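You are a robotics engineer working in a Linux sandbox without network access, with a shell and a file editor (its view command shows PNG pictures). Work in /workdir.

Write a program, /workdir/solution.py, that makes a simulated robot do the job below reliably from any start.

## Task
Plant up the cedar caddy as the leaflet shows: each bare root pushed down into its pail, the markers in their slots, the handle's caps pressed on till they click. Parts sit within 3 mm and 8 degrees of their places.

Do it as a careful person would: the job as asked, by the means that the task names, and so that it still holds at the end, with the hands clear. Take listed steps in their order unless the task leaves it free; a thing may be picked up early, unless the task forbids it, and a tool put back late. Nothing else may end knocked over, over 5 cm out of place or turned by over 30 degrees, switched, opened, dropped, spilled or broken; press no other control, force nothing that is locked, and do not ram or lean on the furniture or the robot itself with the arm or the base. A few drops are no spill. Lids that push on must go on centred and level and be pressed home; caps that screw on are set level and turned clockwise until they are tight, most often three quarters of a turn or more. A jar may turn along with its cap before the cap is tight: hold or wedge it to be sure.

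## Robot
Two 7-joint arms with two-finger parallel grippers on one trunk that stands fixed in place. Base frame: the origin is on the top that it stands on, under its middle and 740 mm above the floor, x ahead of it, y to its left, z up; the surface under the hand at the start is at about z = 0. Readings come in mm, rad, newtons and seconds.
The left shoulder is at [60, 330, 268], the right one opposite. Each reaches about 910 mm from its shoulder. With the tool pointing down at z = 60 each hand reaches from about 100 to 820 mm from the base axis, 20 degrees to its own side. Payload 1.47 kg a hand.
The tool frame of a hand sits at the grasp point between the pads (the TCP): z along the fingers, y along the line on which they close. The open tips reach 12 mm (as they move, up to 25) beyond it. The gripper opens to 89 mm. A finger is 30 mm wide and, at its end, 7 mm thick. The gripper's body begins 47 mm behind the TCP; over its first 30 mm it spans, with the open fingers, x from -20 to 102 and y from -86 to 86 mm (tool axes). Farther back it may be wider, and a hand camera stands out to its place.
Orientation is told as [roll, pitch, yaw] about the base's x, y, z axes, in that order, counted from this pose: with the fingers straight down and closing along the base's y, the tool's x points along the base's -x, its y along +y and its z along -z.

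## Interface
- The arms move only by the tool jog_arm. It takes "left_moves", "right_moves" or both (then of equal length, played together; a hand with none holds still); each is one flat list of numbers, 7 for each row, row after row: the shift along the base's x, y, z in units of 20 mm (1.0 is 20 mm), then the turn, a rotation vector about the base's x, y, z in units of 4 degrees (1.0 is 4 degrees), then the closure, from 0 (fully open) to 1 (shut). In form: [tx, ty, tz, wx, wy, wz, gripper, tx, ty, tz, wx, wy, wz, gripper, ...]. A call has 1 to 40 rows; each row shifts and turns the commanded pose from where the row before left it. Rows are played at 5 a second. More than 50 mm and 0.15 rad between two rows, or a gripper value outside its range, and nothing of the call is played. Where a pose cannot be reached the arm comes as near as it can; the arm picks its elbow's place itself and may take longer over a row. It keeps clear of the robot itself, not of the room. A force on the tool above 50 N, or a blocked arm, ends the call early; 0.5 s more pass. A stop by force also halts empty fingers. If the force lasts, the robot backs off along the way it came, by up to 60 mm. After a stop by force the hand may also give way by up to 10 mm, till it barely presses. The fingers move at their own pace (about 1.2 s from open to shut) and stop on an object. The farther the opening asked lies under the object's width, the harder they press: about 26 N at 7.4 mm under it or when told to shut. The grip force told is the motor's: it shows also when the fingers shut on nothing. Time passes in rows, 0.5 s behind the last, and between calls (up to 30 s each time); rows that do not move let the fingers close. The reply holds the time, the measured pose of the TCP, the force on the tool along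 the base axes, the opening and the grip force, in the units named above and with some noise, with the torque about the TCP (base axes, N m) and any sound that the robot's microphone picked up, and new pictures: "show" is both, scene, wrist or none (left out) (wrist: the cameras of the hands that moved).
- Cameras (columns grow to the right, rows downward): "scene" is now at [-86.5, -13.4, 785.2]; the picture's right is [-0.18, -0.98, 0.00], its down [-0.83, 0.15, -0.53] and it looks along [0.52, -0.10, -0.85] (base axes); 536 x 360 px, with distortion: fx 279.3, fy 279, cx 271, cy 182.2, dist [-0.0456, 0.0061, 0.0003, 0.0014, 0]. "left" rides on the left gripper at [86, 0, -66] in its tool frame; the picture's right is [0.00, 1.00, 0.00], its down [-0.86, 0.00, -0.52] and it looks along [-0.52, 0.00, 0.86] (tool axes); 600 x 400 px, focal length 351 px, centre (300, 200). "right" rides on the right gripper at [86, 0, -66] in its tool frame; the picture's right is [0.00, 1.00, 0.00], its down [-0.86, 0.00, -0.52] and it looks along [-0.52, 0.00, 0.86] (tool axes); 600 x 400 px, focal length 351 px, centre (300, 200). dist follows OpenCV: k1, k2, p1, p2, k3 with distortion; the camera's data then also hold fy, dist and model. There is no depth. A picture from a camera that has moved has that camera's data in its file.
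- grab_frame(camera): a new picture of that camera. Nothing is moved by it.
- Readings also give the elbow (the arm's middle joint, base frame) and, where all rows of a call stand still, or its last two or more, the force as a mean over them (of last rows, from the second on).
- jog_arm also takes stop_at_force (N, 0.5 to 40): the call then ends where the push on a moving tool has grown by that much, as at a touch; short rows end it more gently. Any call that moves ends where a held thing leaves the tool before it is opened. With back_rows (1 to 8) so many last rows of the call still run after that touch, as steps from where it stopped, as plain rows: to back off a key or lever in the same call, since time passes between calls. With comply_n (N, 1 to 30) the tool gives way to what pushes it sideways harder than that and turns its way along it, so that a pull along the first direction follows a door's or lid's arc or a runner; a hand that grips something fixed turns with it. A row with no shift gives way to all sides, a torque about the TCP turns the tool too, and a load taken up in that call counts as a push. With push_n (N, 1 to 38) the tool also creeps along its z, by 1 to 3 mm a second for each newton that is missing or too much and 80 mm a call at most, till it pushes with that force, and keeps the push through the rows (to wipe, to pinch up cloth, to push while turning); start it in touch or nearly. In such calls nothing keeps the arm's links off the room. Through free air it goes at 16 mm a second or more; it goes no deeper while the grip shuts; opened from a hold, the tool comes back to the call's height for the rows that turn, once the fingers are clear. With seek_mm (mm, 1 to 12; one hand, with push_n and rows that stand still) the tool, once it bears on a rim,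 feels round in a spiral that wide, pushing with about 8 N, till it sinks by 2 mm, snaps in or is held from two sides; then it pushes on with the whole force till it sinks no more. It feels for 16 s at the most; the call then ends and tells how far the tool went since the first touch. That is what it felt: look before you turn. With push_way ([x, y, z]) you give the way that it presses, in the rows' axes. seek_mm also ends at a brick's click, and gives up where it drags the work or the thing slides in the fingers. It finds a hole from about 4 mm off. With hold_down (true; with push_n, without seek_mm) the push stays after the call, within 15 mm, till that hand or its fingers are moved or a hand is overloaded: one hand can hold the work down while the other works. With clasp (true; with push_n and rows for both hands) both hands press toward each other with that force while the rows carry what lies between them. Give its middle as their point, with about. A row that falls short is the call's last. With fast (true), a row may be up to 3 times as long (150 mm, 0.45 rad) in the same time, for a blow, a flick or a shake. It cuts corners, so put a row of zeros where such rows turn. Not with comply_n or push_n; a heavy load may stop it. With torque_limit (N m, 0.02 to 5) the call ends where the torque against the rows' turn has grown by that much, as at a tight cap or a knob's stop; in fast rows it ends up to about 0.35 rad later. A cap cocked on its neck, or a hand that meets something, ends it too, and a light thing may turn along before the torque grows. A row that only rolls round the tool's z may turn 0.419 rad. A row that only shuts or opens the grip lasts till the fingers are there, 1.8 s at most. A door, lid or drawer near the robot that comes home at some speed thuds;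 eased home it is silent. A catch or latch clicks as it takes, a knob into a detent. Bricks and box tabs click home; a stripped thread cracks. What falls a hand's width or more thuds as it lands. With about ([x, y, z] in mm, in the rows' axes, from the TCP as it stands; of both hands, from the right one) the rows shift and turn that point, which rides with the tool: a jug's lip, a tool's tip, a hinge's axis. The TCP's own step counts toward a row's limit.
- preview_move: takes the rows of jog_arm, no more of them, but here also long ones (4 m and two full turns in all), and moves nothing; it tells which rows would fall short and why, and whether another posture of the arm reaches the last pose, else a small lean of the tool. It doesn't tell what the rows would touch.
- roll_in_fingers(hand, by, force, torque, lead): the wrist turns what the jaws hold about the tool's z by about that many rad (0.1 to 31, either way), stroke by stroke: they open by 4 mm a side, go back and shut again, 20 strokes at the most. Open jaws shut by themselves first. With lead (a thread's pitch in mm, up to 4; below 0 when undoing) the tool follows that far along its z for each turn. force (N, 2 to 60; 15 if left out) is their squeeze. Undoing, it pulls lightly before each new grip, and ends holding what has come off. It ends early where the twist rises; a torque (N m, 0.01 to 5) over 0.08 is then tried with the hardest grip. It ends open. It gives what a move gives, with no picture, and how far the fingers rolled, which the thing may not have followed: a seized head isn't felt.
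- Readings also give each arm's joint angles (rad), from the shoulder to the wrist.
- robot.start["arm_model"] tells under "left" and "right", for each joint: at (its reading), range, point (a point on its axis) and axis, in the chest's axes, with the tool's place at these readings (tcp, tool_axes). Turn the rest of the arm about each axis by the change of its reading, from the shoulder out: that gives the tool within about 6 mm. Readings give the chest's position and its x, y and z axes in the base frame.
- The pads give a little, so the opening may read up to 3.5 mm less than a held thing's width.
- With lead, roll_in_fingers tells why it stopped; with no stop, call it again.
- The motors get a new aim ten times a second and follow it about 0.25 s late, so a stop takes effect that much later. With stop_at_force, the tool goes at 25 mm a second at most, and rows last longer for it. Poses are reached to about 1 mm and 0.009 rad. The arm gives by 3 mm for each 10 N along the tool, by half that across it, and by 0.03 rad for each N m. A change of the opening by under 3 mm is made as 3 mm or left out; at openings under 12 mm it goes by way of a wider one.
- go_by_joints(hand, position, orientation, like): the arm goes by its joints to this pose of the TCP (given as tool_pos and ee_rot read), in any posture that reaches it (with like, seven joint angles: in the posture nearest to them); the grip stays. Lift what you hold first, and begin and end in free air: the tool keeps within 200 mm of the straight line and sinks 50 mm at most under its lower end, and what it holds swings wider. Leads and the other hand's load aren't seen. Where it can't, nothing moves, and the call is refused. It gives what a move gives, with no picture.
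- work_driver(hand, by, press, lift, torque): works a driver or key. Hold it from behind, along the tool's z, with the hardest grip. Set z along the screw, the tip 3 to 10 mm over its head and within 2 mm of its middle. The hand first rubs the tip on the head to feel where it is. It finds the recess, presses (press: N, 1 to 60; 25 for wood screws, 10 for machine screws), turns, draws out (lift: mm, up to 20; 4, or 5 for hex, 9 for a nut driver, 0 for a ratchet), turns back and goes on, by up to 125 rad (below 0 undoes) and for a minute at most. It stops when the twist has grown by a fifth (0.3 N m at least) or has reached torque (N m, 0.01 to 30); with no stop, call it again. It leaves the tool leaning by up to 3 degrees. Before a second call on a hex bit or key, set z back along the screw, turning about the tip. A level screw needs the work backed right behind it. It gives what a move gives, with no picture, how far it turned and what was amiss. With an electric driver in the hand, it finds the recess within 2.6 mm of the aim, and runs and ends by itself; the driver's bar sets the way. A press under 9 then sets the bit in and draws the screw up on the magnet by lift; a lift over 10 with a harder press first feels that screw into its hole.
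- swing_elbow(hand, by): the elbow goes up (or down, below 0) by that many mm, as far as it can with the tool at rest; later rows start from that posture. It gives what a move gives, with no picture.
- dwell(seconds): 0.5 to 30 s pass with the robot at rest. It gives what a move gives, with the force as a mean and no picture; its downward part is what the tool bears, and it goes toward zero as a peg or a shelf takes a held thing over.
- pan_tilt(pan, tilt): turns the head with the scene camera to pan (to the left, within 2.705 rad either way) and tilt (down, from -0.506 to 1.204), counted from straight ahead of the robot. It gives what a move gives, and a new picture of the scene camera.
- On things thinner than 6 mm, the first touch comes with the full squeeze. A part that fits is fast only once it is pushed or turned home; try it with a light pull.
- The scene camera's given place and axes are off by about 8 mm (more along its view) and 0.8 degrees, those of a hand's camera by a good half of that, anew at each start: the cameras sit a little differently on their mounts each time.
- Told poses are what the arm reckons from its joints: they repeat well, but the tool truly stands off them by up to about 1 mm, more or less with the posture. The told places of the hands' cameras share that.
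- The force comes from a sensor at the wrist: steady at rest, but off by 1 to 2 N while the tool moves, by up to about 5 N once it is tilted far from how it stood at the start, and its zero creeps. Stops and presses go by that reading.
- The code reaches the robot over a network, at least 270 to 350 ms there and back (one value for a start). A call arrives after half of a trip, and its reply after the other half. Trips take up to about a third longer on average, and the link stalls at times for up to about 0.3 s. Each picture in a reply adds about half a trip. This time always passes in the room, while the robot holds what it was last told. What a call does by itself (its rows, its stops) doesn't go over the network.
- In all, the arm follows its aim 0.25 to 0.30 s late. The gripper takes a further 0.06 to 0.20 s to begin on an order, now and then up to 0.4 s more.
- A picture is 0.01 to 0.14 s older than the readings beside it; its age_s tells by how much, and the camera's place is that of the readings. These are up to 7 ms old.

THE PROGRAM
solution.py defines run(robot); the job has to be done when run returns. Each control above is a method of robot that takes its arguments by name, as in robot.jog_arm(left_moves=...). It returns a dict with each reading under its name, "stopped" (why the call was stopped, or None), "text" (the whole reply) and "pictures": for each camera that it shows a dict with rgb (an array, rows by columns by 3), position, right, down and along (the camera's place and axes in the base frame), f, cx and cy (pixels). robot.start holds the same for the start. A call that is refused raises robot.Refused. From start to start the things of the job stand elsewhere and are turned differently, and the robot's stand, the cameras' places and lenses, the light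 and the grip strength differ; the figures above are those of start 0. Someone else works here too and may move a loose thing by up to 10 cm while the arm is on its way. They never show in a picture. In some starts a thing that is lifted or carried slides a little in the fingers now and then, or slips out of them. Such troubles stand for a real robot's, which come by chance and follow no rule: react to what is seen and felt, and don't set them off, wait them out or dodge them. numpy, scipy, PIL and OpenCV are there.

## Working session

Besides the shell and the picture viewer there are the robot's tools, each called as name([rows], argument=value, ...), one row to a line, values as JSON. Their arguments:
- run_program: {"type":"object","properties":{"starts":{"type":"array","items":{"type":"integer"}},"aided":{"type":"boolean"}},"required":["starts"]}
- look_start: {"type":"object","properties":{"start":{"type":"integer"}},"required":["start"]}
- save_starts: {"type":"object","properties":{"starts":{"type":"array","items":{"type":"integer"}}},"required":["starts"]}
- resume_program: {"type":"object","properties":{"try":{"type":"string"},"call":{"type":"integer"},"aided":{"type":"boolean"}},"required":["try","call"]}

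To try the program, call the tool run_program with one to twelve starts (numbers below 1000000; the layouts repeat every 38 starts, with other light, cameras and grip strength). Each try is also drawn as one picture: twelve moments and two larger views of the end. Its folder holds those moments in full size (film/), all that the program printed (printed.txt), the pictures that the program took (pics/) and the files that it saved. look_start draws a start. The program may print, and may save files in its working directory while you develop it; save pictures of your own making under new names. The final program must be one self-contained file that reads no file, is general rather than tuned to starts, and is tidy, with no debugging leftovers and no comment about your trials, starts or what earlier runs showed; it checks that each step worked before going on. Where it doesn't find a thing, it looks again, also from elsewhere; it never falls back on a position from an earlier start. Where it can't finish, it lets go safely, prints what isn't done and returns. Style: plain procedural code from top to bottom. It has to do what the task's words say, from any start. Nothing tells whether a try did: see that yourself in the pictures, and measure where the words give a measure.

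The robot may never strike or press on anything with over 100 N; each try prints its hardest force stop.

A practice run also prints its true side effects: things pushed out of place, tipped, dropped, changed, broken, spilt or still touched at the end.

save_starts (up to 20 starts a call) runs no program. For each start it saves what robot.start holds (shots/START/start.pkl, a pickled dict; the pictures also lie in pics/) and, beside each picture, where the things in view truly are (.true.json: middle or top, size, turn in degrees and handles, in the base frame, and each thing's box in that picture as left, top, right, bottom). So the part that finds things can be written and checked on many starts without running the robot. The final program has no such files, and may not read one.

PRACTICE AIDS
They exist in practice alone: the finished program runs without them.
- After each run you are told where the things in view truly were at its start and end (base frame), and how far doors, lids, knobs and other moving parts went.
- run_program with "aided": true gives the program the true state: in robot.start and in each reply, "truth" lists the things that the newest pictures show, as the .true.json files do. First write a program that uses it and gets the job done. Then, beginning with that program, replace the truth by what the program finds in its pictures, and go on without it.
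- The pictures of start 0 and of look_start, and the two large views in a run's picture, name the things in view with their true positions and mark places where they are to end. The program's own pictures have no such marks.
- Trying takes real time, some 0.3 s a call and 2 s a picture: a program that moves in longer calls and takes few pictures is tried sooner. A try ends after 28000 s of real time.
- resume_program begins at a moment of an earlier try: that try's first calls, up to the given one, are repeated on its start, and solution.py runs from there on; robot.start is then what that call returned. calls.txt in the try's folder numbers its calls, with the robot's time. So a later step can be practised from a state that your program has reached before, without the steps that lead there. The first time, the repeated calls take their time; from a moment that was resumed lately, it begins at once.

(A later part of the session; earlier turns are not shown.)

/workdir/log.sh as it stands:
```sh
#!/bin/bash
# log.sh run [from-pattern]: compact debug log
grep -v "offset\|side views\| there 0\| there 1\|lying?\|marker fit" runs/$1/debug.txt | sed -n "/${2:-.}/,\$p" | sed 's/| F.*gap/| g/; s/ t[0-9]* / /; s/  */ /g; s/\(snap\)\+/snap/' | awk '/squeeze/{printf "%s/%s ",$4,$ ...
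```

```bash
cd /workdir; echo == 6; ./log.sh 044_start6 "checkpoint seat" | tail -12; echo == 20; ./log.sh 044_start20 "checkpoint seat" | cut -c1-200 | tail -42; echo == 12; ./log.sh 044_start12 "checkpoint set_mark" | head -8;  echo == 29; ./log.sh 044_start29 "checkpoint set_mark" | head -8; echo == 1;  ./log.sh 044_start1 "checkpoint fit_h" | tail -8; echo == 11;  ./log.sh 044_start11 "checkpoint fit_h" | tail -12
```

```text
== 6
37.12/0.10 35.52/0.03 33.92/0.27 32.32/0.43 30.86/1.77 #207 r held [-0.3 -1.9 15. ] [-0.01 -0.04 -1. ] was [ 0. 0. 15.5] [ 0. 0. -1.] (0.77 0.77 0.76 0.44 0.60) 0.77 | g 30.7 1.7 
#217 r hole [ 0.8 -0.4 1.6] room 8.99 yaw [ -2.3 -0.3 -109.8] | g 30.7 1.9 
#232 r poke [ 0.34 -0.05 -0.22] [-0.5 -0.4 2.6] 0.10 0.00 | g 33.5 8.0 
#239 r in 7 [-0.4 -0.1 -7.1] -0.20 | g 33.5 8.2 
#245 r in pail [ 1.6 -2.1 3.1] ((bare-root pale rosette (376.00 -36.00 63.00) 0)) | g 39.5 0.1 
#260 r pressed -2.21 0.40 16.17 snap | g 0.0 22.8 snap 
#268 r rosette blue [ 382.9 -517.6 45.3] [0. 0. 1.] 1.00 (10.17 9.64 0 37.50 53.50) | g 0.0 23.2 
42.00/0.07 40.40/0.57 !#284 39.11/0.37 37.57/1.23 #306 r held [ 2. 2. 16.7] [ 0.01 -0.03 -1. ] was [ 0. 0. 15.1] [ 0. 0. -1.] (0.76 0.76 0.74 0.69 0.44) 0.79 | g 38.0 1.3 
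#316 r hole [-0.03 0.76 0.9 ] room 11.53 yaw [ -1.7 0.5 -139.8] | g 38.0 1.1 
#320 r slid | g 38.0 1.0 
!#321 #333 r not there rosette [ 382.9 -517.6 45.3] | g 37.7 0.1 
GIVEUP a blue rosette was not found
== 20
#314 r rosette pale [ 503. -529.9 44.6] [0. 0. 1.] 1.00 (8.18 8.84 0 33.75 49.75) | g 88.7 0.0 
38.25/0.03 36.65/0.03 35.05/0.07 33.45/0.40 !#340 !#341 31.95/0.70 30.82/1.30 #360 r held [-0.6 1.1 14.7] [-0.02 -0.01 -1. ] was [ 0. 0. 15.4] [ 0. 0. -1.] (0.69 0.71 0.69 0.61 0.45) 0.69 | g 31.6 1.6
#370 r hole [-0.3 -1. 0.6] room 9.27 yaw [ -0.4 -1.4 -100.2] | g 31.6 1.9 
#385 r poke [-0.14 -0.14 -0.1 ] [ 0.4 -0.7 2.5] -0.10 27.73 | g 33.6 6.0 
#393 r in 7 [ 0.4 -0.5 -6.8] 0.10 | g 33.6 6.0 
#399 r in pail [ 0.6 -0.1 7.4] ((bare-root pale rosette (375.00 -91.00 63.00) 0)) | g 40.0 0.0 
#413 r pressed -1.71 1.00 16.36 snap | g 0.0 20.8 snap 
#421 r rosette blue [ 329.6 -604.5 16.2] [ 0.91 -0.4 0.1 ] 1.18 (5.48 50.63 69 30.44 46.44) | g 0.0 19.8 
#428 r rosette pink [ 329.2 -415.2 52.1] [0. 0. 1.] 1.00 (7.15 10.23 0 37.38 53.38) | g 0.0 19.8 
41.88/0.07 40.28/0.00 38.68/0.40 37.18/0.90 36.31/1.37 #468 r held [ 0.3 2.7 14.3] [-0.01 -0. -1. ] was [ 0. 0. 15.1] [ 0. 0. -1.] (0.73 0.70 0.69 0.62 0.48) 0.70 | g 37.1 1.4 
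#478 r hole [-1. 0.09 0.18] room 9.54 yaw [ -0.2 -1.2 -110.1] | g 37.1 1.5 
#491 r poke [ 0.01 0.15 -0.29] [0.3 0.1 2. ] 0.10 1.00 | g 40.0 8.1 
#499 r in 8 [ 0.5 0.3 -7.9] 0.00 snap | g 40.0 8.9 
#505 r in pail [-0.34 -0.38 0.17] ((bare-root pink rosette (376.00 -291.00 63.00) 0)) | g 45.5 0.1 
#519 r pressed -1.71 0.10 16.47 snap | g 0.0 13.9 snap 
#527 r rosette blue [ 329.3 -603.9 15.1] [ 0.92 -0.39 0.07] 1.19 (6.75 51.87 85 28.73 44.73) | g 0.0 13.9 
33.23/5.67 #543 r put down [354.5 50.5 8. ] 8.60 49.46 | g 50.5 0.1 
#550 r rosette blue [358.1 46.2 21.3] [-0.3 -0.9 0.32] 1.42 (9.60 44.32 69 33.34 49.34) | g 50.5 0.1 
#557 r rosette blue [358.1 46.2 21.7] [-0.29 -0.91 0.31] 1.43 (9.81 44.26 69 32.42 48.42) | g 50.5 0.1 
36.92/1.27 #575 r put down [354.5 50.5 8. ] 14.36 42.86 | g 53.1 0.1 
#582 r rosette blue [359.1 47.9 21. ] [-0.43 -0.86 0.26] 1.46 (8.48 45.01 69 32.76 48.76) | g 53.1 0.0 
#589 r rosette blue [358.6 48. 21.3] [-0.45 -0.86 0.24] 1.43 (8.36 45.15 69 32.55 48.55) | g 53.1 0.0 
!#595 37.05/4.43 #610 r put down [354.5 50.5 8. ] 14.40 42.86 | g 53.1 0.1 
#617 r rosette blue [359.2 49.3 21.6] [-0.41 -0.87 0.26] 1.46 (8.98 44.76 69 32.37 48.37) | g 53.1 0.0 
#624 r rosette blue [358.7 49.3 21.1] [-0.42 -0.87 0.28] 1.44 (8.69 44.86 69 32.19 48.19) | g 53.1 0.1 
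36.69/1.37 #639 r put down [354.5 50.5 8. ] 14.37 42.86 | g 52.8 0.0 
#646 r rosette blue [358.2 48. 21.6] [-0.45 -0.86 0.24] 1.44 (8.68 44.96 69 32.15 48.15) | g 52.8 0.0 
#653 r rosette blue [358.3 48.1 21.8] [-0.43 -0.86 0.29] 1.47 (9.59 44.39 69 33.23 49.23) | g 52.8 0.0 
!#659 37.73/0.57 36.44/1.83 #673 r put down [354.5 50.5 8. ] 14.28 42.86 | g 52.8 0.1 
#680 r rosette blue [358.1 48.4 20.8] [-0.45 -0.86 0.24] 1.45 (7.92 45.41 69 32.85 48.85) | g 52.8 0.1 
#687 r rosette blue [357.7 48.9 21.8] [-0.45 -0.84 0.29] 1.47 (9.64 44.36 69 33.87 49.87) | g 52.8 0.0 
!#693 38.37/0.40 !#698 36.87/1.57 #707 r put down [354.5 50.5 8. ] 14.23 42.86 | g 52.5 0.1 
#714 r rosette blue [357.9 48. 22.1] [-0.44 -0.86 0.26] 1.46 (9.43 44.55 69 32.14 48.14) | g 52.5 0.1 
#721 r rosette blue [358.3 47.9 22. ] [-0.42 -0.86 0.28] 1.47 (9.76 44.33 69 32.84 48.84) | g 52.5 0.1 
37.34/1.13 #742 r put down [354.5 50.5 8. ] 14.41 42.86 | g 53.6 0.1 
#749 r rosette blue [356.4 47.8 20.9] [-0.46 -0.85 0.25] 1.42 (8.23 45.18 69 33.41 49.41) | g 53.6 0.1 
#756 r rosette blue [357. 47.6 21.3] [-0.45 -0.86 0.24] 1.45 (8.09 45.32 69 32.42 48.42) | g 53.6 0.1 
36.92/1.23 #771 r put down [354.5 50.5 8. ] 14.41 42.86 | g 53.1 0.0 
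#778 r rosette blue [357.6 48.8 20.5] [-0.45 -0.87 0.22] 1.44 (7.19 45.99 69 32.61 48.61) | g 53.1 0.1 
#785 r rosette blue [358.1 48.7 22.3] [-0.43 -0.86 0.27] 1.45 (9.80 44.36 69 32.61 48.61) | g 53.1 0.1 
37.11/1.40 #803 r put down [354.5 50.5 8. ] 14.40 42.86 | g 53.1 0.1 
GIVEUP the rosettes could not all be planted
== 12
#690 checkpoint set_markers
#700 r bar bar [181.2 -57.9 14.2] [ 0.03 -0. 1. ] 1.00 (2.60 26.83 0 22 40) | g 0.0 17.1 
#704 r not reached [-0. 0. 1.7] | g 39.6 0.1 stopped in row 7 (right hand): the force on the to
#714 r bar bar [181. -57.9 14. ] [ 0.03 -0. 1. ] 0.99 (2.26 32.12 0 22 40) | g 39.9 0.0 
#718 r not reached [1.1 0.6 1.8] | g 39.6 0.0 stopped in row 7 (right hand): the force on the to
#728 r bar bar [181.1 -58. 14.1] [ 0.03 -0. 1. ] 1.00 (1.56 33.72 0 22 40) | g 39.9 0.0 
#732 r not reached [-0.4 0.1 2.2] | g 39.6 0.0 stopped in row 7 (right hand): the force on the to
#742 r bar bar [181.1 -57.9 14.2] [ 0.02 -0. 1. ] 0.99 (2.76 34.72 0 22 40) | g 39.9 0.0 
== 29
#712 checkpoint set_markers
#737 r not there bar [ 147.9 -142.9 22. ] | g 0.0 18.8 
#779 r not there bar [ 147.7 -143. 22. ] | g 0.0 19.8 
#821 r not there bar [ 149.6 -143.6 22. ] | g 0.0 19.8 
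#863 r not there bar [ 147.1 -141.3 22. ] | g 0.0 19.8 
#905 r not there bar [ 147.7 -142.7 22. ] | g 0.0 19.4 
#947 r not there bar [ 146.8 -143. 22. ] | g 0.0 19.5 
GIVEUP the handle bar does not go on its pegs
== 1
#929 r cap on 0.88 [0.99 0.16 0.88] snap | g 21.9 27.9 
#948 r pressed -0.21 8.40 11.00 snap | g 0.0 21.9 snap 
#953 r cap height [ 0.31 -0.52 -0.18] 0.92 ((wooden cap (375.00 -239.00 159.00) 0) (wooden cap (277.00 -310.00 19.00) 0)) | g 0.0 
#959 r cap cap [ 277.1 -310.5 19.3] [ 0. -0. 1.] 0.66 None | g 0.0 22.5 
#966 l cap cap [ 277.1 -310.3 19.1] [-0. -0. 1.] 0.64 None | g 14.1 0.0 
#973 r cap cap [ 276. -309.1 16. ] [0. 0. 1.] 0.64 None | g 0.0 22.2 
#980 l cap cap [ 276.9 -310.4 18.7] [-0. -0. 1.] 0.65 None | g 14.1 0.0 
GIVEUP there is no room to take the cap cap
== 11
#896 r cap cap [ 123.3 -154. 12.6] [0. 0. 1.] 0.97 (9.08 7.93 0 22 40) | g 0.0 22.6 
#909 r cap cap [ 123.6 -153.9 12.7] [0. 0. 1.] 0.97 (9.20 7.87 0 22 40) | g 0.0 22.6 
#922 r cap cap [ 123.4 -153.9 12.4] [0. 0. 1.] 0.97 (8.85 8.04 0 22 40) | g 0.0 23.0 
#935 r cap cap [ 123.6 -154.1 12.7] [ 0. -0. 1.] 0.97 (9.18 7.89 0 22 40) | g 0.0 22.6 
#948 r cap cap [ 123.6 -154. 13.1] [ 0. -0. 1.] 0.97 (9.55 7.71 0 22 40) | g 0.0 22.9 
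#963 r peg [ 0.96 -0.79 0.61] 0.85 6.46 | g 22.1 27.9 
#965 r touch 2.78 | g 22.1 28.0 stopped in row 4 (right hand): the force on the to
#970 r cap on 2.48 [0.2 0.9 2.5] snap | g 22.1 28.1 
#988 r pressed 0.09 8.90 11.00 snap | g 0.0 21.6 snap 
#993 r cap height [-0.46 -0.25 -0.21] 0.93 ((wooden cap (375.00 -140.00 159.00) 0) (wooden cap (95.00 -12.00 11.00) 0)) | g 0.0 21
#1000 r cap cap [ 96.4 -13.1 11.5] [ 0. -0. 1.] 0.92 (8.01 5.00 0 22 40) | g 0.0 22.0 
GIVEUP the caps could not both be pressed on
```

```bash
cd /workdir; grep -H "THUD\|STOP" runs/044_start*/debug.txt | grep -v "row [12] (right hand): the held" | cut -c1-120 | sed 's/runs.044_//; s/.debug.txt//'; grep -H " slid\|not reached\|not there\|no grip" runs/044_start*/debug.txt | cut -c1-90 | sed 's/runs.044_//; s/.debug.txt//' | awk '{k=$1; sub(/:.*/,"",k); n[k]++; if(n[k]<5) print}'
```

```text
start1:#292 STOP stopped in row 6 (right hand): the held thing left the tool; the commanded pose is n
start1:#797 STOP stopped in row 9 (right hand): the held thing left the tool; the commanded pose is n
start14:#68 STOP stopped in row 12 (left hand): the force on the tool passed its limit at 60 N (the r
start14:#70 STOP stopped in row 4 (right hand): the force on the tool passed its limit at 59 N (the r
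start14:#72 STOP stopped in row 4 (left hand): the force on the tool passed its limit at 64 N (the re
start35:#133 STOP stopped in row 5 (left hand): the held thing left the tool; the commanded pose is n
start35:#133 THUD
start6:#107 STOP stopped in row 4 (left hand): the held thing left the tool; the commanded pose is no
start6:#321 STOP stopped in row 4 (right hand): the held thing left the tool; the commanded pose is n
start12:#704 t1284 r not reached [-0.  0.  1.7] | F [-1.4 -1.4 1.1] gap
start12:#718 t1314 r not reached [1.1 0.6 1.8] | F [-1.4 -1.3 1.5] gap 
start12:#732 t1343 r not reached [-0.4 0.1 2.2] | F [-1.4 -1.7 1.6] gap
start12:#746 t1372 r not reached [0.1 0. 1.5] | F [-0.5 -1.1 1.4] gap 3
start13:#58 t150 l not reached [-0.3 -0.1 44.7] | F [-0.2 -0.4 -0.2] ga
start20:#106 t241 l not reached [-0.8 -0. 44.8] | F [0.1 0.4 0.1] gap 6
start29:#58 t145 l not reached [-1.  0.1 45.3] | F [-0.2 -0.3 0.1] gap 
start29:#737 t1355 r not there bar [ 147.9 -142.9  22. ] | F [ 0.1 -0.2
start29:#779 t1442 r not there bar [ 147.7 -143.  22. ] | F [-0.2 0.2 0
start29:#821 t1528 r not there bar [ 149.6 -143.6  22. ] | F [0.3 0.4 0
start6:#320 t585 r  slid | F [ 0.8 0.4 -1.2] gap 38.0 1.0  
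start6:#333 t603 r not there rosette [ 382.9 -517.6  45.3] | F [ 0.5 0.
```

```bash
cd /workdir && wc -l src/*.py && cat src/a_head.py src/b_move.py src/c_see.py
```

```text
   28 src/a_head.py
  196 src/b_move.py
  204 src/c_see.py
  171 src/d_find.py
  227 src/e_fit.py
  134 src/f_plan.py
  210 src/g_look.py
  185 src/g_with.py
   74 src/h_pails.py
  153 src/i_rosettes.py
   75 src/j_markers.py
  165 src/k_bar.py
   91 src/l_caps.py
   13 src/m_run.py
   51 src/x_dev.py
 1977 total
import cv2
import numpy as np
from scipy import ndimage
from scipy.optimize import least_squares
from scipy.spatial.transform import Rotation

HANDS = ("left", "right")
SHOULDER = {"left": np.array([60.0, 330.0]), "right": np.array([60.0, -330.0])}
UP = np.array([0.0, 0.0, 1.0])
FINGERS_DOWN = np.diag([-1.0, 1.0, -1.0])
CAMERA_AT = np.array([86.0, 0.0, -66.0])
CAMERA_ALONG = np.array([-0.5172, 0.0, 0.8559])
HAND_CORNERS = np.array([(0, 0, 70), (108, 0, -60), (-57, 0, -81)] + [(x, y, z) for x in (-22, 22) for y, z in ((-55, 25), (55, 25), (-86, -45), (86, -45))])
OPEN = 89.0
SAFE_Z = 250.0

# The caddy's frame: x away from the robot, y to the left, origin on the table under its middle.
PLACES_Y = (102.0, 34.0, -34.0, -102.0)
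PAIL_X, SLOT_X, DECK_Z, MAT_Z, SOIL_Z = 10.0, -40.0, 42.0, 8.0, 58.5
RACK_PLACES = [(110.0, y, 60.0) for y in (135.0, 205.0, 275.0, 345.0)]
PEG_TOPS = [(10.0, 150.0, 159.0), (10.0, -150.0, 159.0)]
STAND_HOLES = [(x, y, 36.0) for x in (-35.0, 55.0) for y in (-225.0, -310.0)]

# What the leaflet shows in these four places, from left to right.
PAILS = MARKERS = ("green", "yellow", "white", "blue")
ROSETTES = ("pale", "blue", "red", "pink")

state = {}


# ---------------------------------------------------------------- moving the arms

def unit(v):
    return np.asarray(v, float) / max(np.linalg.norm(v), 1e-9)


def rotation(vector):
    return Rotation.from_rotvec(vector).as_matrix()


def rotvec(R):
    return Rotation.from_matrix(R).as_rotvec()


def swing(a, b):
    """The shortest rotation that takes the direction a to the direction b."""
    about = np.cross(a, b)
    if np.linalg.norm(about) < 1e-7 and np.dot(a, b) < 0:
        return rotation(np.pi * unit(np.cross(a, (0.6, 0.8, 0.1))))
    return rotation(unit(about) * np.arctan2(np.linalg.norm(about), np.dot(a, b)))


def angle(a, b):
    return np.degrees(np.arctan2(np.linalg.norm(np.cross(a, b)), np.dot(a, b)))


def facing(yaw, pitch=0.0, roll=0.0):
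    """Tool axes for angles in degrees; a positive pitch lifts the camera's side of the hand."""
    return Rotation.from_euler("xyz", [roll, pitch, yaw], degrees=True).as_matrix() @ FINGERS_DOWN


def tip_reach(gap):
    """How far the fingertips stand beyond the TCP at this opening."""
    return np.sqrt(55.0 ** 2 - (35.465 - (OPEN - gap) / 2) ** 2) - 30.04


def reading(hand, name):
    return np.array(state["reply"][hand + "_" + name], float)


def pose(hand):
    return reading(hand, "tool_pos"), facing(*np.degrees(reading(hand, "ee_rot"))[::-1])


def rows_for(hand, poses, step=48.0):
    p0, R0 = state["aim"][hand]
    rows = []
    for p, R in poses:
        turn = rotvec(R @ R0.T)
        n = int(np.ceil(max(np.linalg.norm(p - p0) / step, np.linalg.norm(turn) / 0.145, 0.01)))
        rows += [[*((p - p0) / n / 20), *(np.degrees(turn) / n / 4), state["closure"][hand]]] * n
        p0, R0 = p, R
    return rows


def play(hand, poses, step=48.0, still=0, **options):
    """Moves through the poses; False if the call was stopped on the way."""
    rows = rows_for(hand, poses, step) + [[0.0] * 6 + [state["closure"][hand]]] * still
    for i in range(0, len(rows), 40):
        moves = {hand + "_moves": [float(v) for row in rows[i:i + 40] for v in row]}
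        state["reply"] = reply = state["robot"].jog_arm(**moves, **options)
        state["heard"] += str(reply.get("heard", ""))
        if reply["stopped"] or "push_n" in options:
            state["aim"][hand] = pose(hand)
        if reply["stopped"]:
            return False
    if poses and "push_n" not in options:
        state["aim"][hand] = poses[-1]
    return True


def shift(hand, by, **options):
    p, R = state["aim"][hand]
    return play(hand, [(p + by, R)], **options)


def set_gap(hand, gap, still=2):
    state["closure"][hand] = float(np.clip(1 - gap / OPEN, 0, 1))
    play(hand, [], still=still)


def polar(hand, p, R):
    """A pose as bearing, radius and height from the shoulder, wrist turn and lean."""
    out = p[:2] - SHOULDER[hand]
    bearing = np.arctan2(out[1], out[0])
    lean = swing(-UP, R[:, 2])
    upright = lean.T @ R
    wrist = (np.arctan2(-upright[1, 0], -upright[0, 0]) - bearing) % (2 * np.pi)
    return np.array([bearing, np.linalg.norm(out), p[2], wrist, *(rotation(-bearing * UP) @ rotvec(lean))[:2]])


def unpolar(hand, q):
    p = np.array([*(SHOULDER[hand] + q[1] * np.array([np.cos(q[0]), np.sin(q[0])])), q[2]])
    return p, rotation(q[0] * UP) @ rotation([q[4], q[5], 0]) @ facing(np.degrees(q[3]))


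def under_leaflet(p, R):
    """How far a hand at this pose has to rise to pass well over the leaflet."""
    if state["caddy"] is None:
        return 0.0
    x, y, z = caddy_local(p + HAND_CORNERS @ R.T).T
    return np.max((np.minimum(1.39 * (x - 150), 300) - z).clip(0) * (np.abs(y) < 270))


def route(hand, p, R, height=SAFE_Z):
    """Up to a safe height, round the shoulder without winding the wrist past its stop, and down."""
    p0, R0 = state["aim"][hand]
    a, b = polar(hand, p0, R0), polar(hand, p, R)
    a[2], b[2] = max(a[2], height), max(b[2], height)
    d = b - a
    length = np.linalg.norm([d[0] * max(a[1], b[1]), d[1], d[2]])
    n = int(np.ceil(max(length / 46, np.linalg.norm([d[0] + d[3], d[4], d[5]]) / 0.135, 1)))
    way = [unpolar(hand, a + d * i / n) for i in range(n + 1)]
    return [(q + UP * under_leaflet(q, Q), Q) for q, Q in way] + [(p, R)]


def travel(hand, p, R, height=SAFE_Z, still=1):
    """True if the hand got there."""
    state["aim"][hand] = pose(hand)
    played = play(hand, route(hand, p, R, height), still=still)
    q, Q = pose(hand)
    if np.linalg.norm(q - p) > 4 or np.linalg.norm(rotvec(Q @ R.T)) > 0.04:
        state["aim"][hand] = q, Q
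        return False
    return played


def reachable(hand, poses):
    """Asks the robot whether it could go to the first of these poses and on through the others."""
    way = route(hand, *poses[0])
    way = way[:-2:max(1, len(way) // 12)] + way[-2:] + poses[1:]
    p0, R0 = state["aim"][hand]
    rows = []
    for p, R in way:
        rows += [*((p - p0) / 20), *(np.degrees(rotvec(R @ R0.T)) / 4), state["closure"][hand]]
        p0, R0 = p, R
    try:
        reply = state["robot"].preview_move(**{hand + "_moves": [float(v) for v in rows]})
    except state["robot"].Refused:
        return False
    return hand + " hand would fall short" not in reply


def park(hand):
    side = 1 if hand == "left" else -1
    p, R = np.array([230.0, 600.0 * side, 330.0]), facing(180 + 58 * side)
    if np.linalg.norm(pose(hand)[0] - p) > 10:
        travel(hand, p, R)


def other(hand):
    return HANDS[1 - HANDS.index(hand)]


def force(hand):
    return reading(hand, "ft_force")


def lower(hand, p, R, limit):
    """A slow straight move that ends at a touch; True if nothing was touched."""
    return play(hand, [(p, R)], step=8, still=1, stop_at_force=limit)


def push_down(hand, lowest, most, step):
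    """Goes down in small steps and gives way sideways, till this height, this force or a snap; gives the force."""
    play(hand, [], still=3)
    zero, heard = force(hand), len(state["heard"])
    for _ in range(45):
        load, left = force(hand) - zero, pose(hand)[0][2] - lowest
        if left < 0.4 or load[2] > most or "snap" in state["heard"][heard:]:
            break
        if not shift(hand, (0.15 * load[0], 0.15 * load[1], -min(step, left + 0.3)), still=3):
            break
    return force(hand)[2] - zero[2]


def settle(hand, p, R, point=np.zeros(3), tolerance=0.35):
    """Comes down to a pose from above, again and again, till the tool's point is there despite the joints' play."""
    goal, aim = p + R @ point, p.copy()
    for _ in range(6):
        play(hand, [(aim + UP * up, R) for up in (20, 12, 6, 2, 0)], still=1)
        q, Q = pose(hand)
        error = goal - (q + Q @ point)
        if np.linalg.norm(error[:2]) < tolerance and abs(error[2]) < 1.2:
            break
        aim = aim + error
    return error


def begin(robot):
    state.update(robot=robot, reply=robot.start, heard="", caddy=None, failed=[], things=[], placed=[], not_there=[], grey={}, picks={})
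    state["fix"] = {hand: np.zeros(7) for hand in HANDS}
    state["aim"] = {hand: pose(hand) for hand in HANDS}
    state["closure"] = {hand: float(np.clip(1 - reading(hand, "finger_gap") / 88.7, 0, 1)) for hand in HANDS}


# ---------------------------------------------------------------- pictures

def prepare(hand, taken, gap):
    """A picture with its camera's data, and a mask of what the fingers leave free."""
    axes = Rotation.from_matrix(np.array([taken["right"], taken["down"], taken["along"]]).T).as_matrix()
    rgb = taken["rgb"].astype(np.float32)
    free = np.ones(rgb.shape[:2], np.uint8)
    middle = np.array([taken["cx"], taken["cy"]]) - 0.5
    in_tool = np.array([[0, 1, 0], [-CAMERA_ALONG[2], 0, CAMERA_ALONG[0]], CAMERA_ALONG])
    for side in (-1, 1):
        corners = np.array([[x, side * (gap / 2 + y), z] for x in (-18, 18)
                            for y, z in ((-3, tip_reach(gap) + 3), (12, tip_reach(gap) + 3), (-3, -35), (30, -35))])
        seen = (corners - CAMERA_AT) @ in_tool.T
        cv2.fillConvexPoly(free, cv2.convexHull((seen[:, :2] / seen[:, 2:] * taken["f"] + middle).astype(np.int32)), 0)
    return {"hand": hand, "rgb": rgb, "free": free, "at": np.array(taken["position"], float), "axes": axes,
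            "f": taken["f"], "middle": middle}


def take_picture(hand):
    pic = prepare(hand, state["robot"].grab_frame(camera=hand)["pictures"][hand], reading(hand, "finger_gap"))
    p, R = pose(other(hand))
    return dict(pic, other=p - 60 * R[:, 2])


def view_from(hand, place, yaw, pitch):
    """A picture with the hand's camera at this place, or as near to it as the arm gets."""
    R = facing(yaw, pitch)
    travel(hand, np.asarray(place, float) - R @ CAMERA_AT, R, height=200, still=2)
    return take_picture(hand)


def camera(pic, fix=None):
    """Place, axes and focal length of the picture's camera, with its mounting error taken out."""
    fix = state["fix"][pic["hand"]] if fix is None else fix
    return pic["at"] + pic["axes"] @ fix[:3], pic["axes"] @ rotation(np.radians(fix[3:6])), pic["f"] * (1 + fix[6] / 100)


def project(pic, points, fix=None):
    at, axes, f = camera(pic, fix)
    seen = (np.asarray(points, float) - at) @ axes
    return seen[..., :2] / np.maximum(seen[..., 2:], 1.0) * f + pic["middle"]


def rays(pic, pixels):
    at, axes, f = camera(pic)
    flat = (np.asarray(pixels, float) - pic["middle"]) / f
    way = np.concatenate([flat, np.ones(flat.shape[:-1] + (1,))], -1) @ axes.T
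    return at, way / np.linalg.norm(way, axis=-1, keepdims=True)


def at_height(pic, pixels, z):
    at, way = rays(pic, pixels)
    return at + way * (z - at[2]) / np.minimum(way[..., 2:], -0.01)


def sample(image, pixels, border=cv2.BORDER_REPLICATE):
    flat = np.asarray(pixels, np.float32).reshape(-1, pixels.shape[-2], 2)
    values = cv2.remap(image, flat, None, cv2.INTER_LINEAR, borderMode=border)
    return values.reshape(pixels.shape[:-1] + image.shape[2:])


def visible(pic, points):
    return sample(pic["free"], project(pic, np.atleast_2d(points)), cv2.BORDER_CONSTANT) > 0


def plane_grid(centre, half, step, axes=np.eye(3)):
    """Points of a square patch round the centre; rows run along the first axis, columns along the second."""
    ticks = np.arange(-round(half / step), round(half / step) + 1) * step
    return centre + ticks[:, None, None] * axes[:, 0] + ticks[None, :, None] * axes[:, 1]


def triangulate(pics, pixels):
    """The point nearest to the rays through these pixels, and by how far they miss it."""
    lines = [rays(pic, pixel) for pic, pixel in zip(pics, pixels)]
    across = [np.eye(3) - np.outer(way, way) for _, way in lines]
    point = np.linalg.lstsq(sum(across), sum(a @ at for a, (at, _) in zip(across, lines)), rcond=None)[0]
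    return point, max(np.linalg.norm(a @ (point - at)) for a, (at, _) in zip(across, lines))


def outflow(patch, step, blur=0.4, softness=0.08):
    """Summed over a shape, this tells how much of its outline is an edge that is darker inside."""
    smooth = ndimage.gaussian_filter(patch, blur / step)
    slope = np.array(np.gradient(smooth, step)) / (ndimage.gaussian_filter(patch, 5 * blur / step) + 8)
    slope /= np.hypot(np.hypot(*slope), softness)
    return ((np.gradient(slope[0], step, axis=0) + np.gradient(slope[1], step, axis=1)) * step ** 2).astype(np.float32)


def stencil(shape, step):
    """A disc (radius,) or an oblong (half length, half width), weighted by the length of its outline."""
    x, y, _ = np.abs(plane_grid(np.zeros(3), max(shape) + step, step)).transpose(2, 0, 1)
    if len(shape) == 1:
        inside, outline = shape[0] - np.hypot(x, y), 2 * np.pi * shape[0]
    else:
        inside, outline = np.minimum(shape[0] - x, shape[1] - y), 4 * sum(shape)
    return (np.clip(inside / step + 0.5, 0, 1) / outline).astype(np.float32)


def locate(pic, centre, shape, reach, axes=np.eye(3), darker=1):
    """Finds a flat shape near where it is expected; gives its place in its own plane and how clear it is."""
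    step = 0.25 if max(shape) + reach < 20 else 0.5
    grid = plane_grid(centre, max(shape) + reach + 2, step, axes)
    patch = sample(pic["rgb"], project(pic, grid)) @ np.float32([0.5, 0.35, 0.15])
    flow = darker * outflow(patch, step, softness=0.2) * visible(pic, grid)
    score = cv2.filter2D(flow, -1, stencil(shape, step), borderType=cv2.BORDER_CONSTANT)
    score[np.linalg.norm(grid - centre, axis=2) > reach] = -1
    best = np.unravel_index(score.argmax(), score.shape)
    weight = np.maximum(score - 0.9 * score[best], 0) * (np.linalg.norm(grid - grid[best], axis=2) < 1.5) + 1e-12
    place = np.tensordot(weight, grid, 2) / weight.sum()
    around = plane_grid(place, max(shape) + 1, max(shape) + 1, axes)
    return place, float(score[best]) * visible(pic, around).all()


def find_mark(pics, near, shape, reach, axes=np.eye(3)):
    """The place of a dark flat shape from two or more pictures, or None."""
    found = [(pic, *locate(pic, near, shape, reach, axes)) for pic in pics]
    found = [(pic, project(pic, place)) for pic, place, score in found if score > 0.55]
    if len(found) < 2:
        return None
    point, miss = triangulate(*zip(*found))
    return point if miss < 1.2 else None


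# ---------------------------------------------------------------- the caddy

def caddy_axes(frame=None):
    return rotation((state["caddy"] if frame is None else frame)[2] * UP)


def on_caddy(points, frame=None):
    frame = state["caddy"] if frame is None else frame
    return np.asarray(points, float) @ caddy_axes(frame).T + [frame[0], frame[1], 0.0]


def caddy_local(points):
    return (np.asarray(points, float) - on_caddy(np.zeros(3))) @ caddy_axes()


def ground(points):
    """The height of the stand, the board or the bare table under these points."""
    local = caddy_local(points)
    on_stand = (np.abs(local[..., :2] - STAND[:2]) < STAND[2:4]).all(-1) & (local[..., 2] > 38)
    return np.where(on_stand, STAND[5], MAT_Z * (np.abs(local[..., :2]) < BOARD[2:4]).all(-1))


def search_caddy(pic):
    """The row of four round holes with its slots: gives x, y and turn of the caddy, or None."""
    step, best = 1.5, (0.3, None)
    centre = at_height(pic, pic["middle"], DECK_Z)
    grid = plane_grid(centre, 420, step)
    flow = outflow(sample(pic["rgb"], project(pic, grid))[..., 0], step, 1.2, 0.04) * visible(pic, grid)
    holes = cv2.filter2D(flow, -1, stencil((24.5,), step))
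    slots = ndimage.maximum_filter(cv2.filter2D(flow, -1, stencil((2.0, 6.0), step)), 3)
    for turn in np.radians(np.arange(-30, 30.1, 1.5)):
        total = 0
        for score, x in ((holes, PAIL_X), (slots, SLOT_X)):
            spots = np.round(on_caddy([[x, y, 0] for y in PLACES_Y], (0, 0, turn)) / step).astype(int)
            total = total + np.sort([np.roll(score, -spot[:2], (0, 1)) for spot in spots], 0)[:3].mean(0) / 2
        if total.max() > best[0]:
            best = total.max(), np.array([*grid[np.unravel_index(total.argmax(), total.shape)][:2], turn])
    return best[1]


def landmarks(pics, reach, holes=True):
    """The slots and open holes that the pictures show, as (picture, place on the caddy, pixel)."""
    marks = [((SLOT_X, y, DECK_Z), (2.0, 6.0)) for y in PLACES_Y] + [(hole, (5.0,)) for hole in STAND_HOLES]
    marks += [((PAIL_X, y, DECK_Z), (24.5,)) for y in PLACES_Y if holes]
    found = []
    for pic in pics:
        for place, shape in marks:
            if visible(pic, on_caddy(place)).all():
                point, score = locate(pic, on_caddy(place), shape, reach, caddy_axes())
                if score > 0.6:
                    found.append((pic, np.array(place), project(pic, point), score))
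    return found


def calibrate(hand, pics):
    """Fits the caddy's place and the camera's mounting error to views from several sides."""
    spread = np.array([4, 4, 4, 0.5, 0.5, 0.5, 0.5])
    for reach in (10, 4, 3):
        found = landmarks(pics, reach)
        if len(found) < 20:
            return False

        def misses(x):
            return np.concatenate([project(pic, on_caddy(place, x[:3]), x[3:]) - pixel for pic, place, pixel, _ in found]
                                  + [0.3 * x[3:] / spread])

        fit = least_squares(misses, np.r_[state["caddy"], state["fix"][hand]], loss="soft_l1", f_scale=0.4)
        state["caddy"], state["fix"][hand] = fit.x[:3], fit.x[3:]
    return np.median(np.abs(fit.fun)) < 0.7


def follow_caddy(pics):
    """The board may slide: sets its place anew from the slots and holes that these pictures show."""
    found = landmarks(pics, 4)
    if len(found) >= 4:
        def misses(frame):
            return np.concatenate([project(pic, on_caddy(place, frame)) - pixel for pic, place, pixel, _ in found]
                                  + [(frame - state["caddy"]) * (0.1, 0.1, 100)])

        state["caddy"] = least_squares(misses, state["caddy"], loss="soft_l1", f_scale=0.4).x
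```

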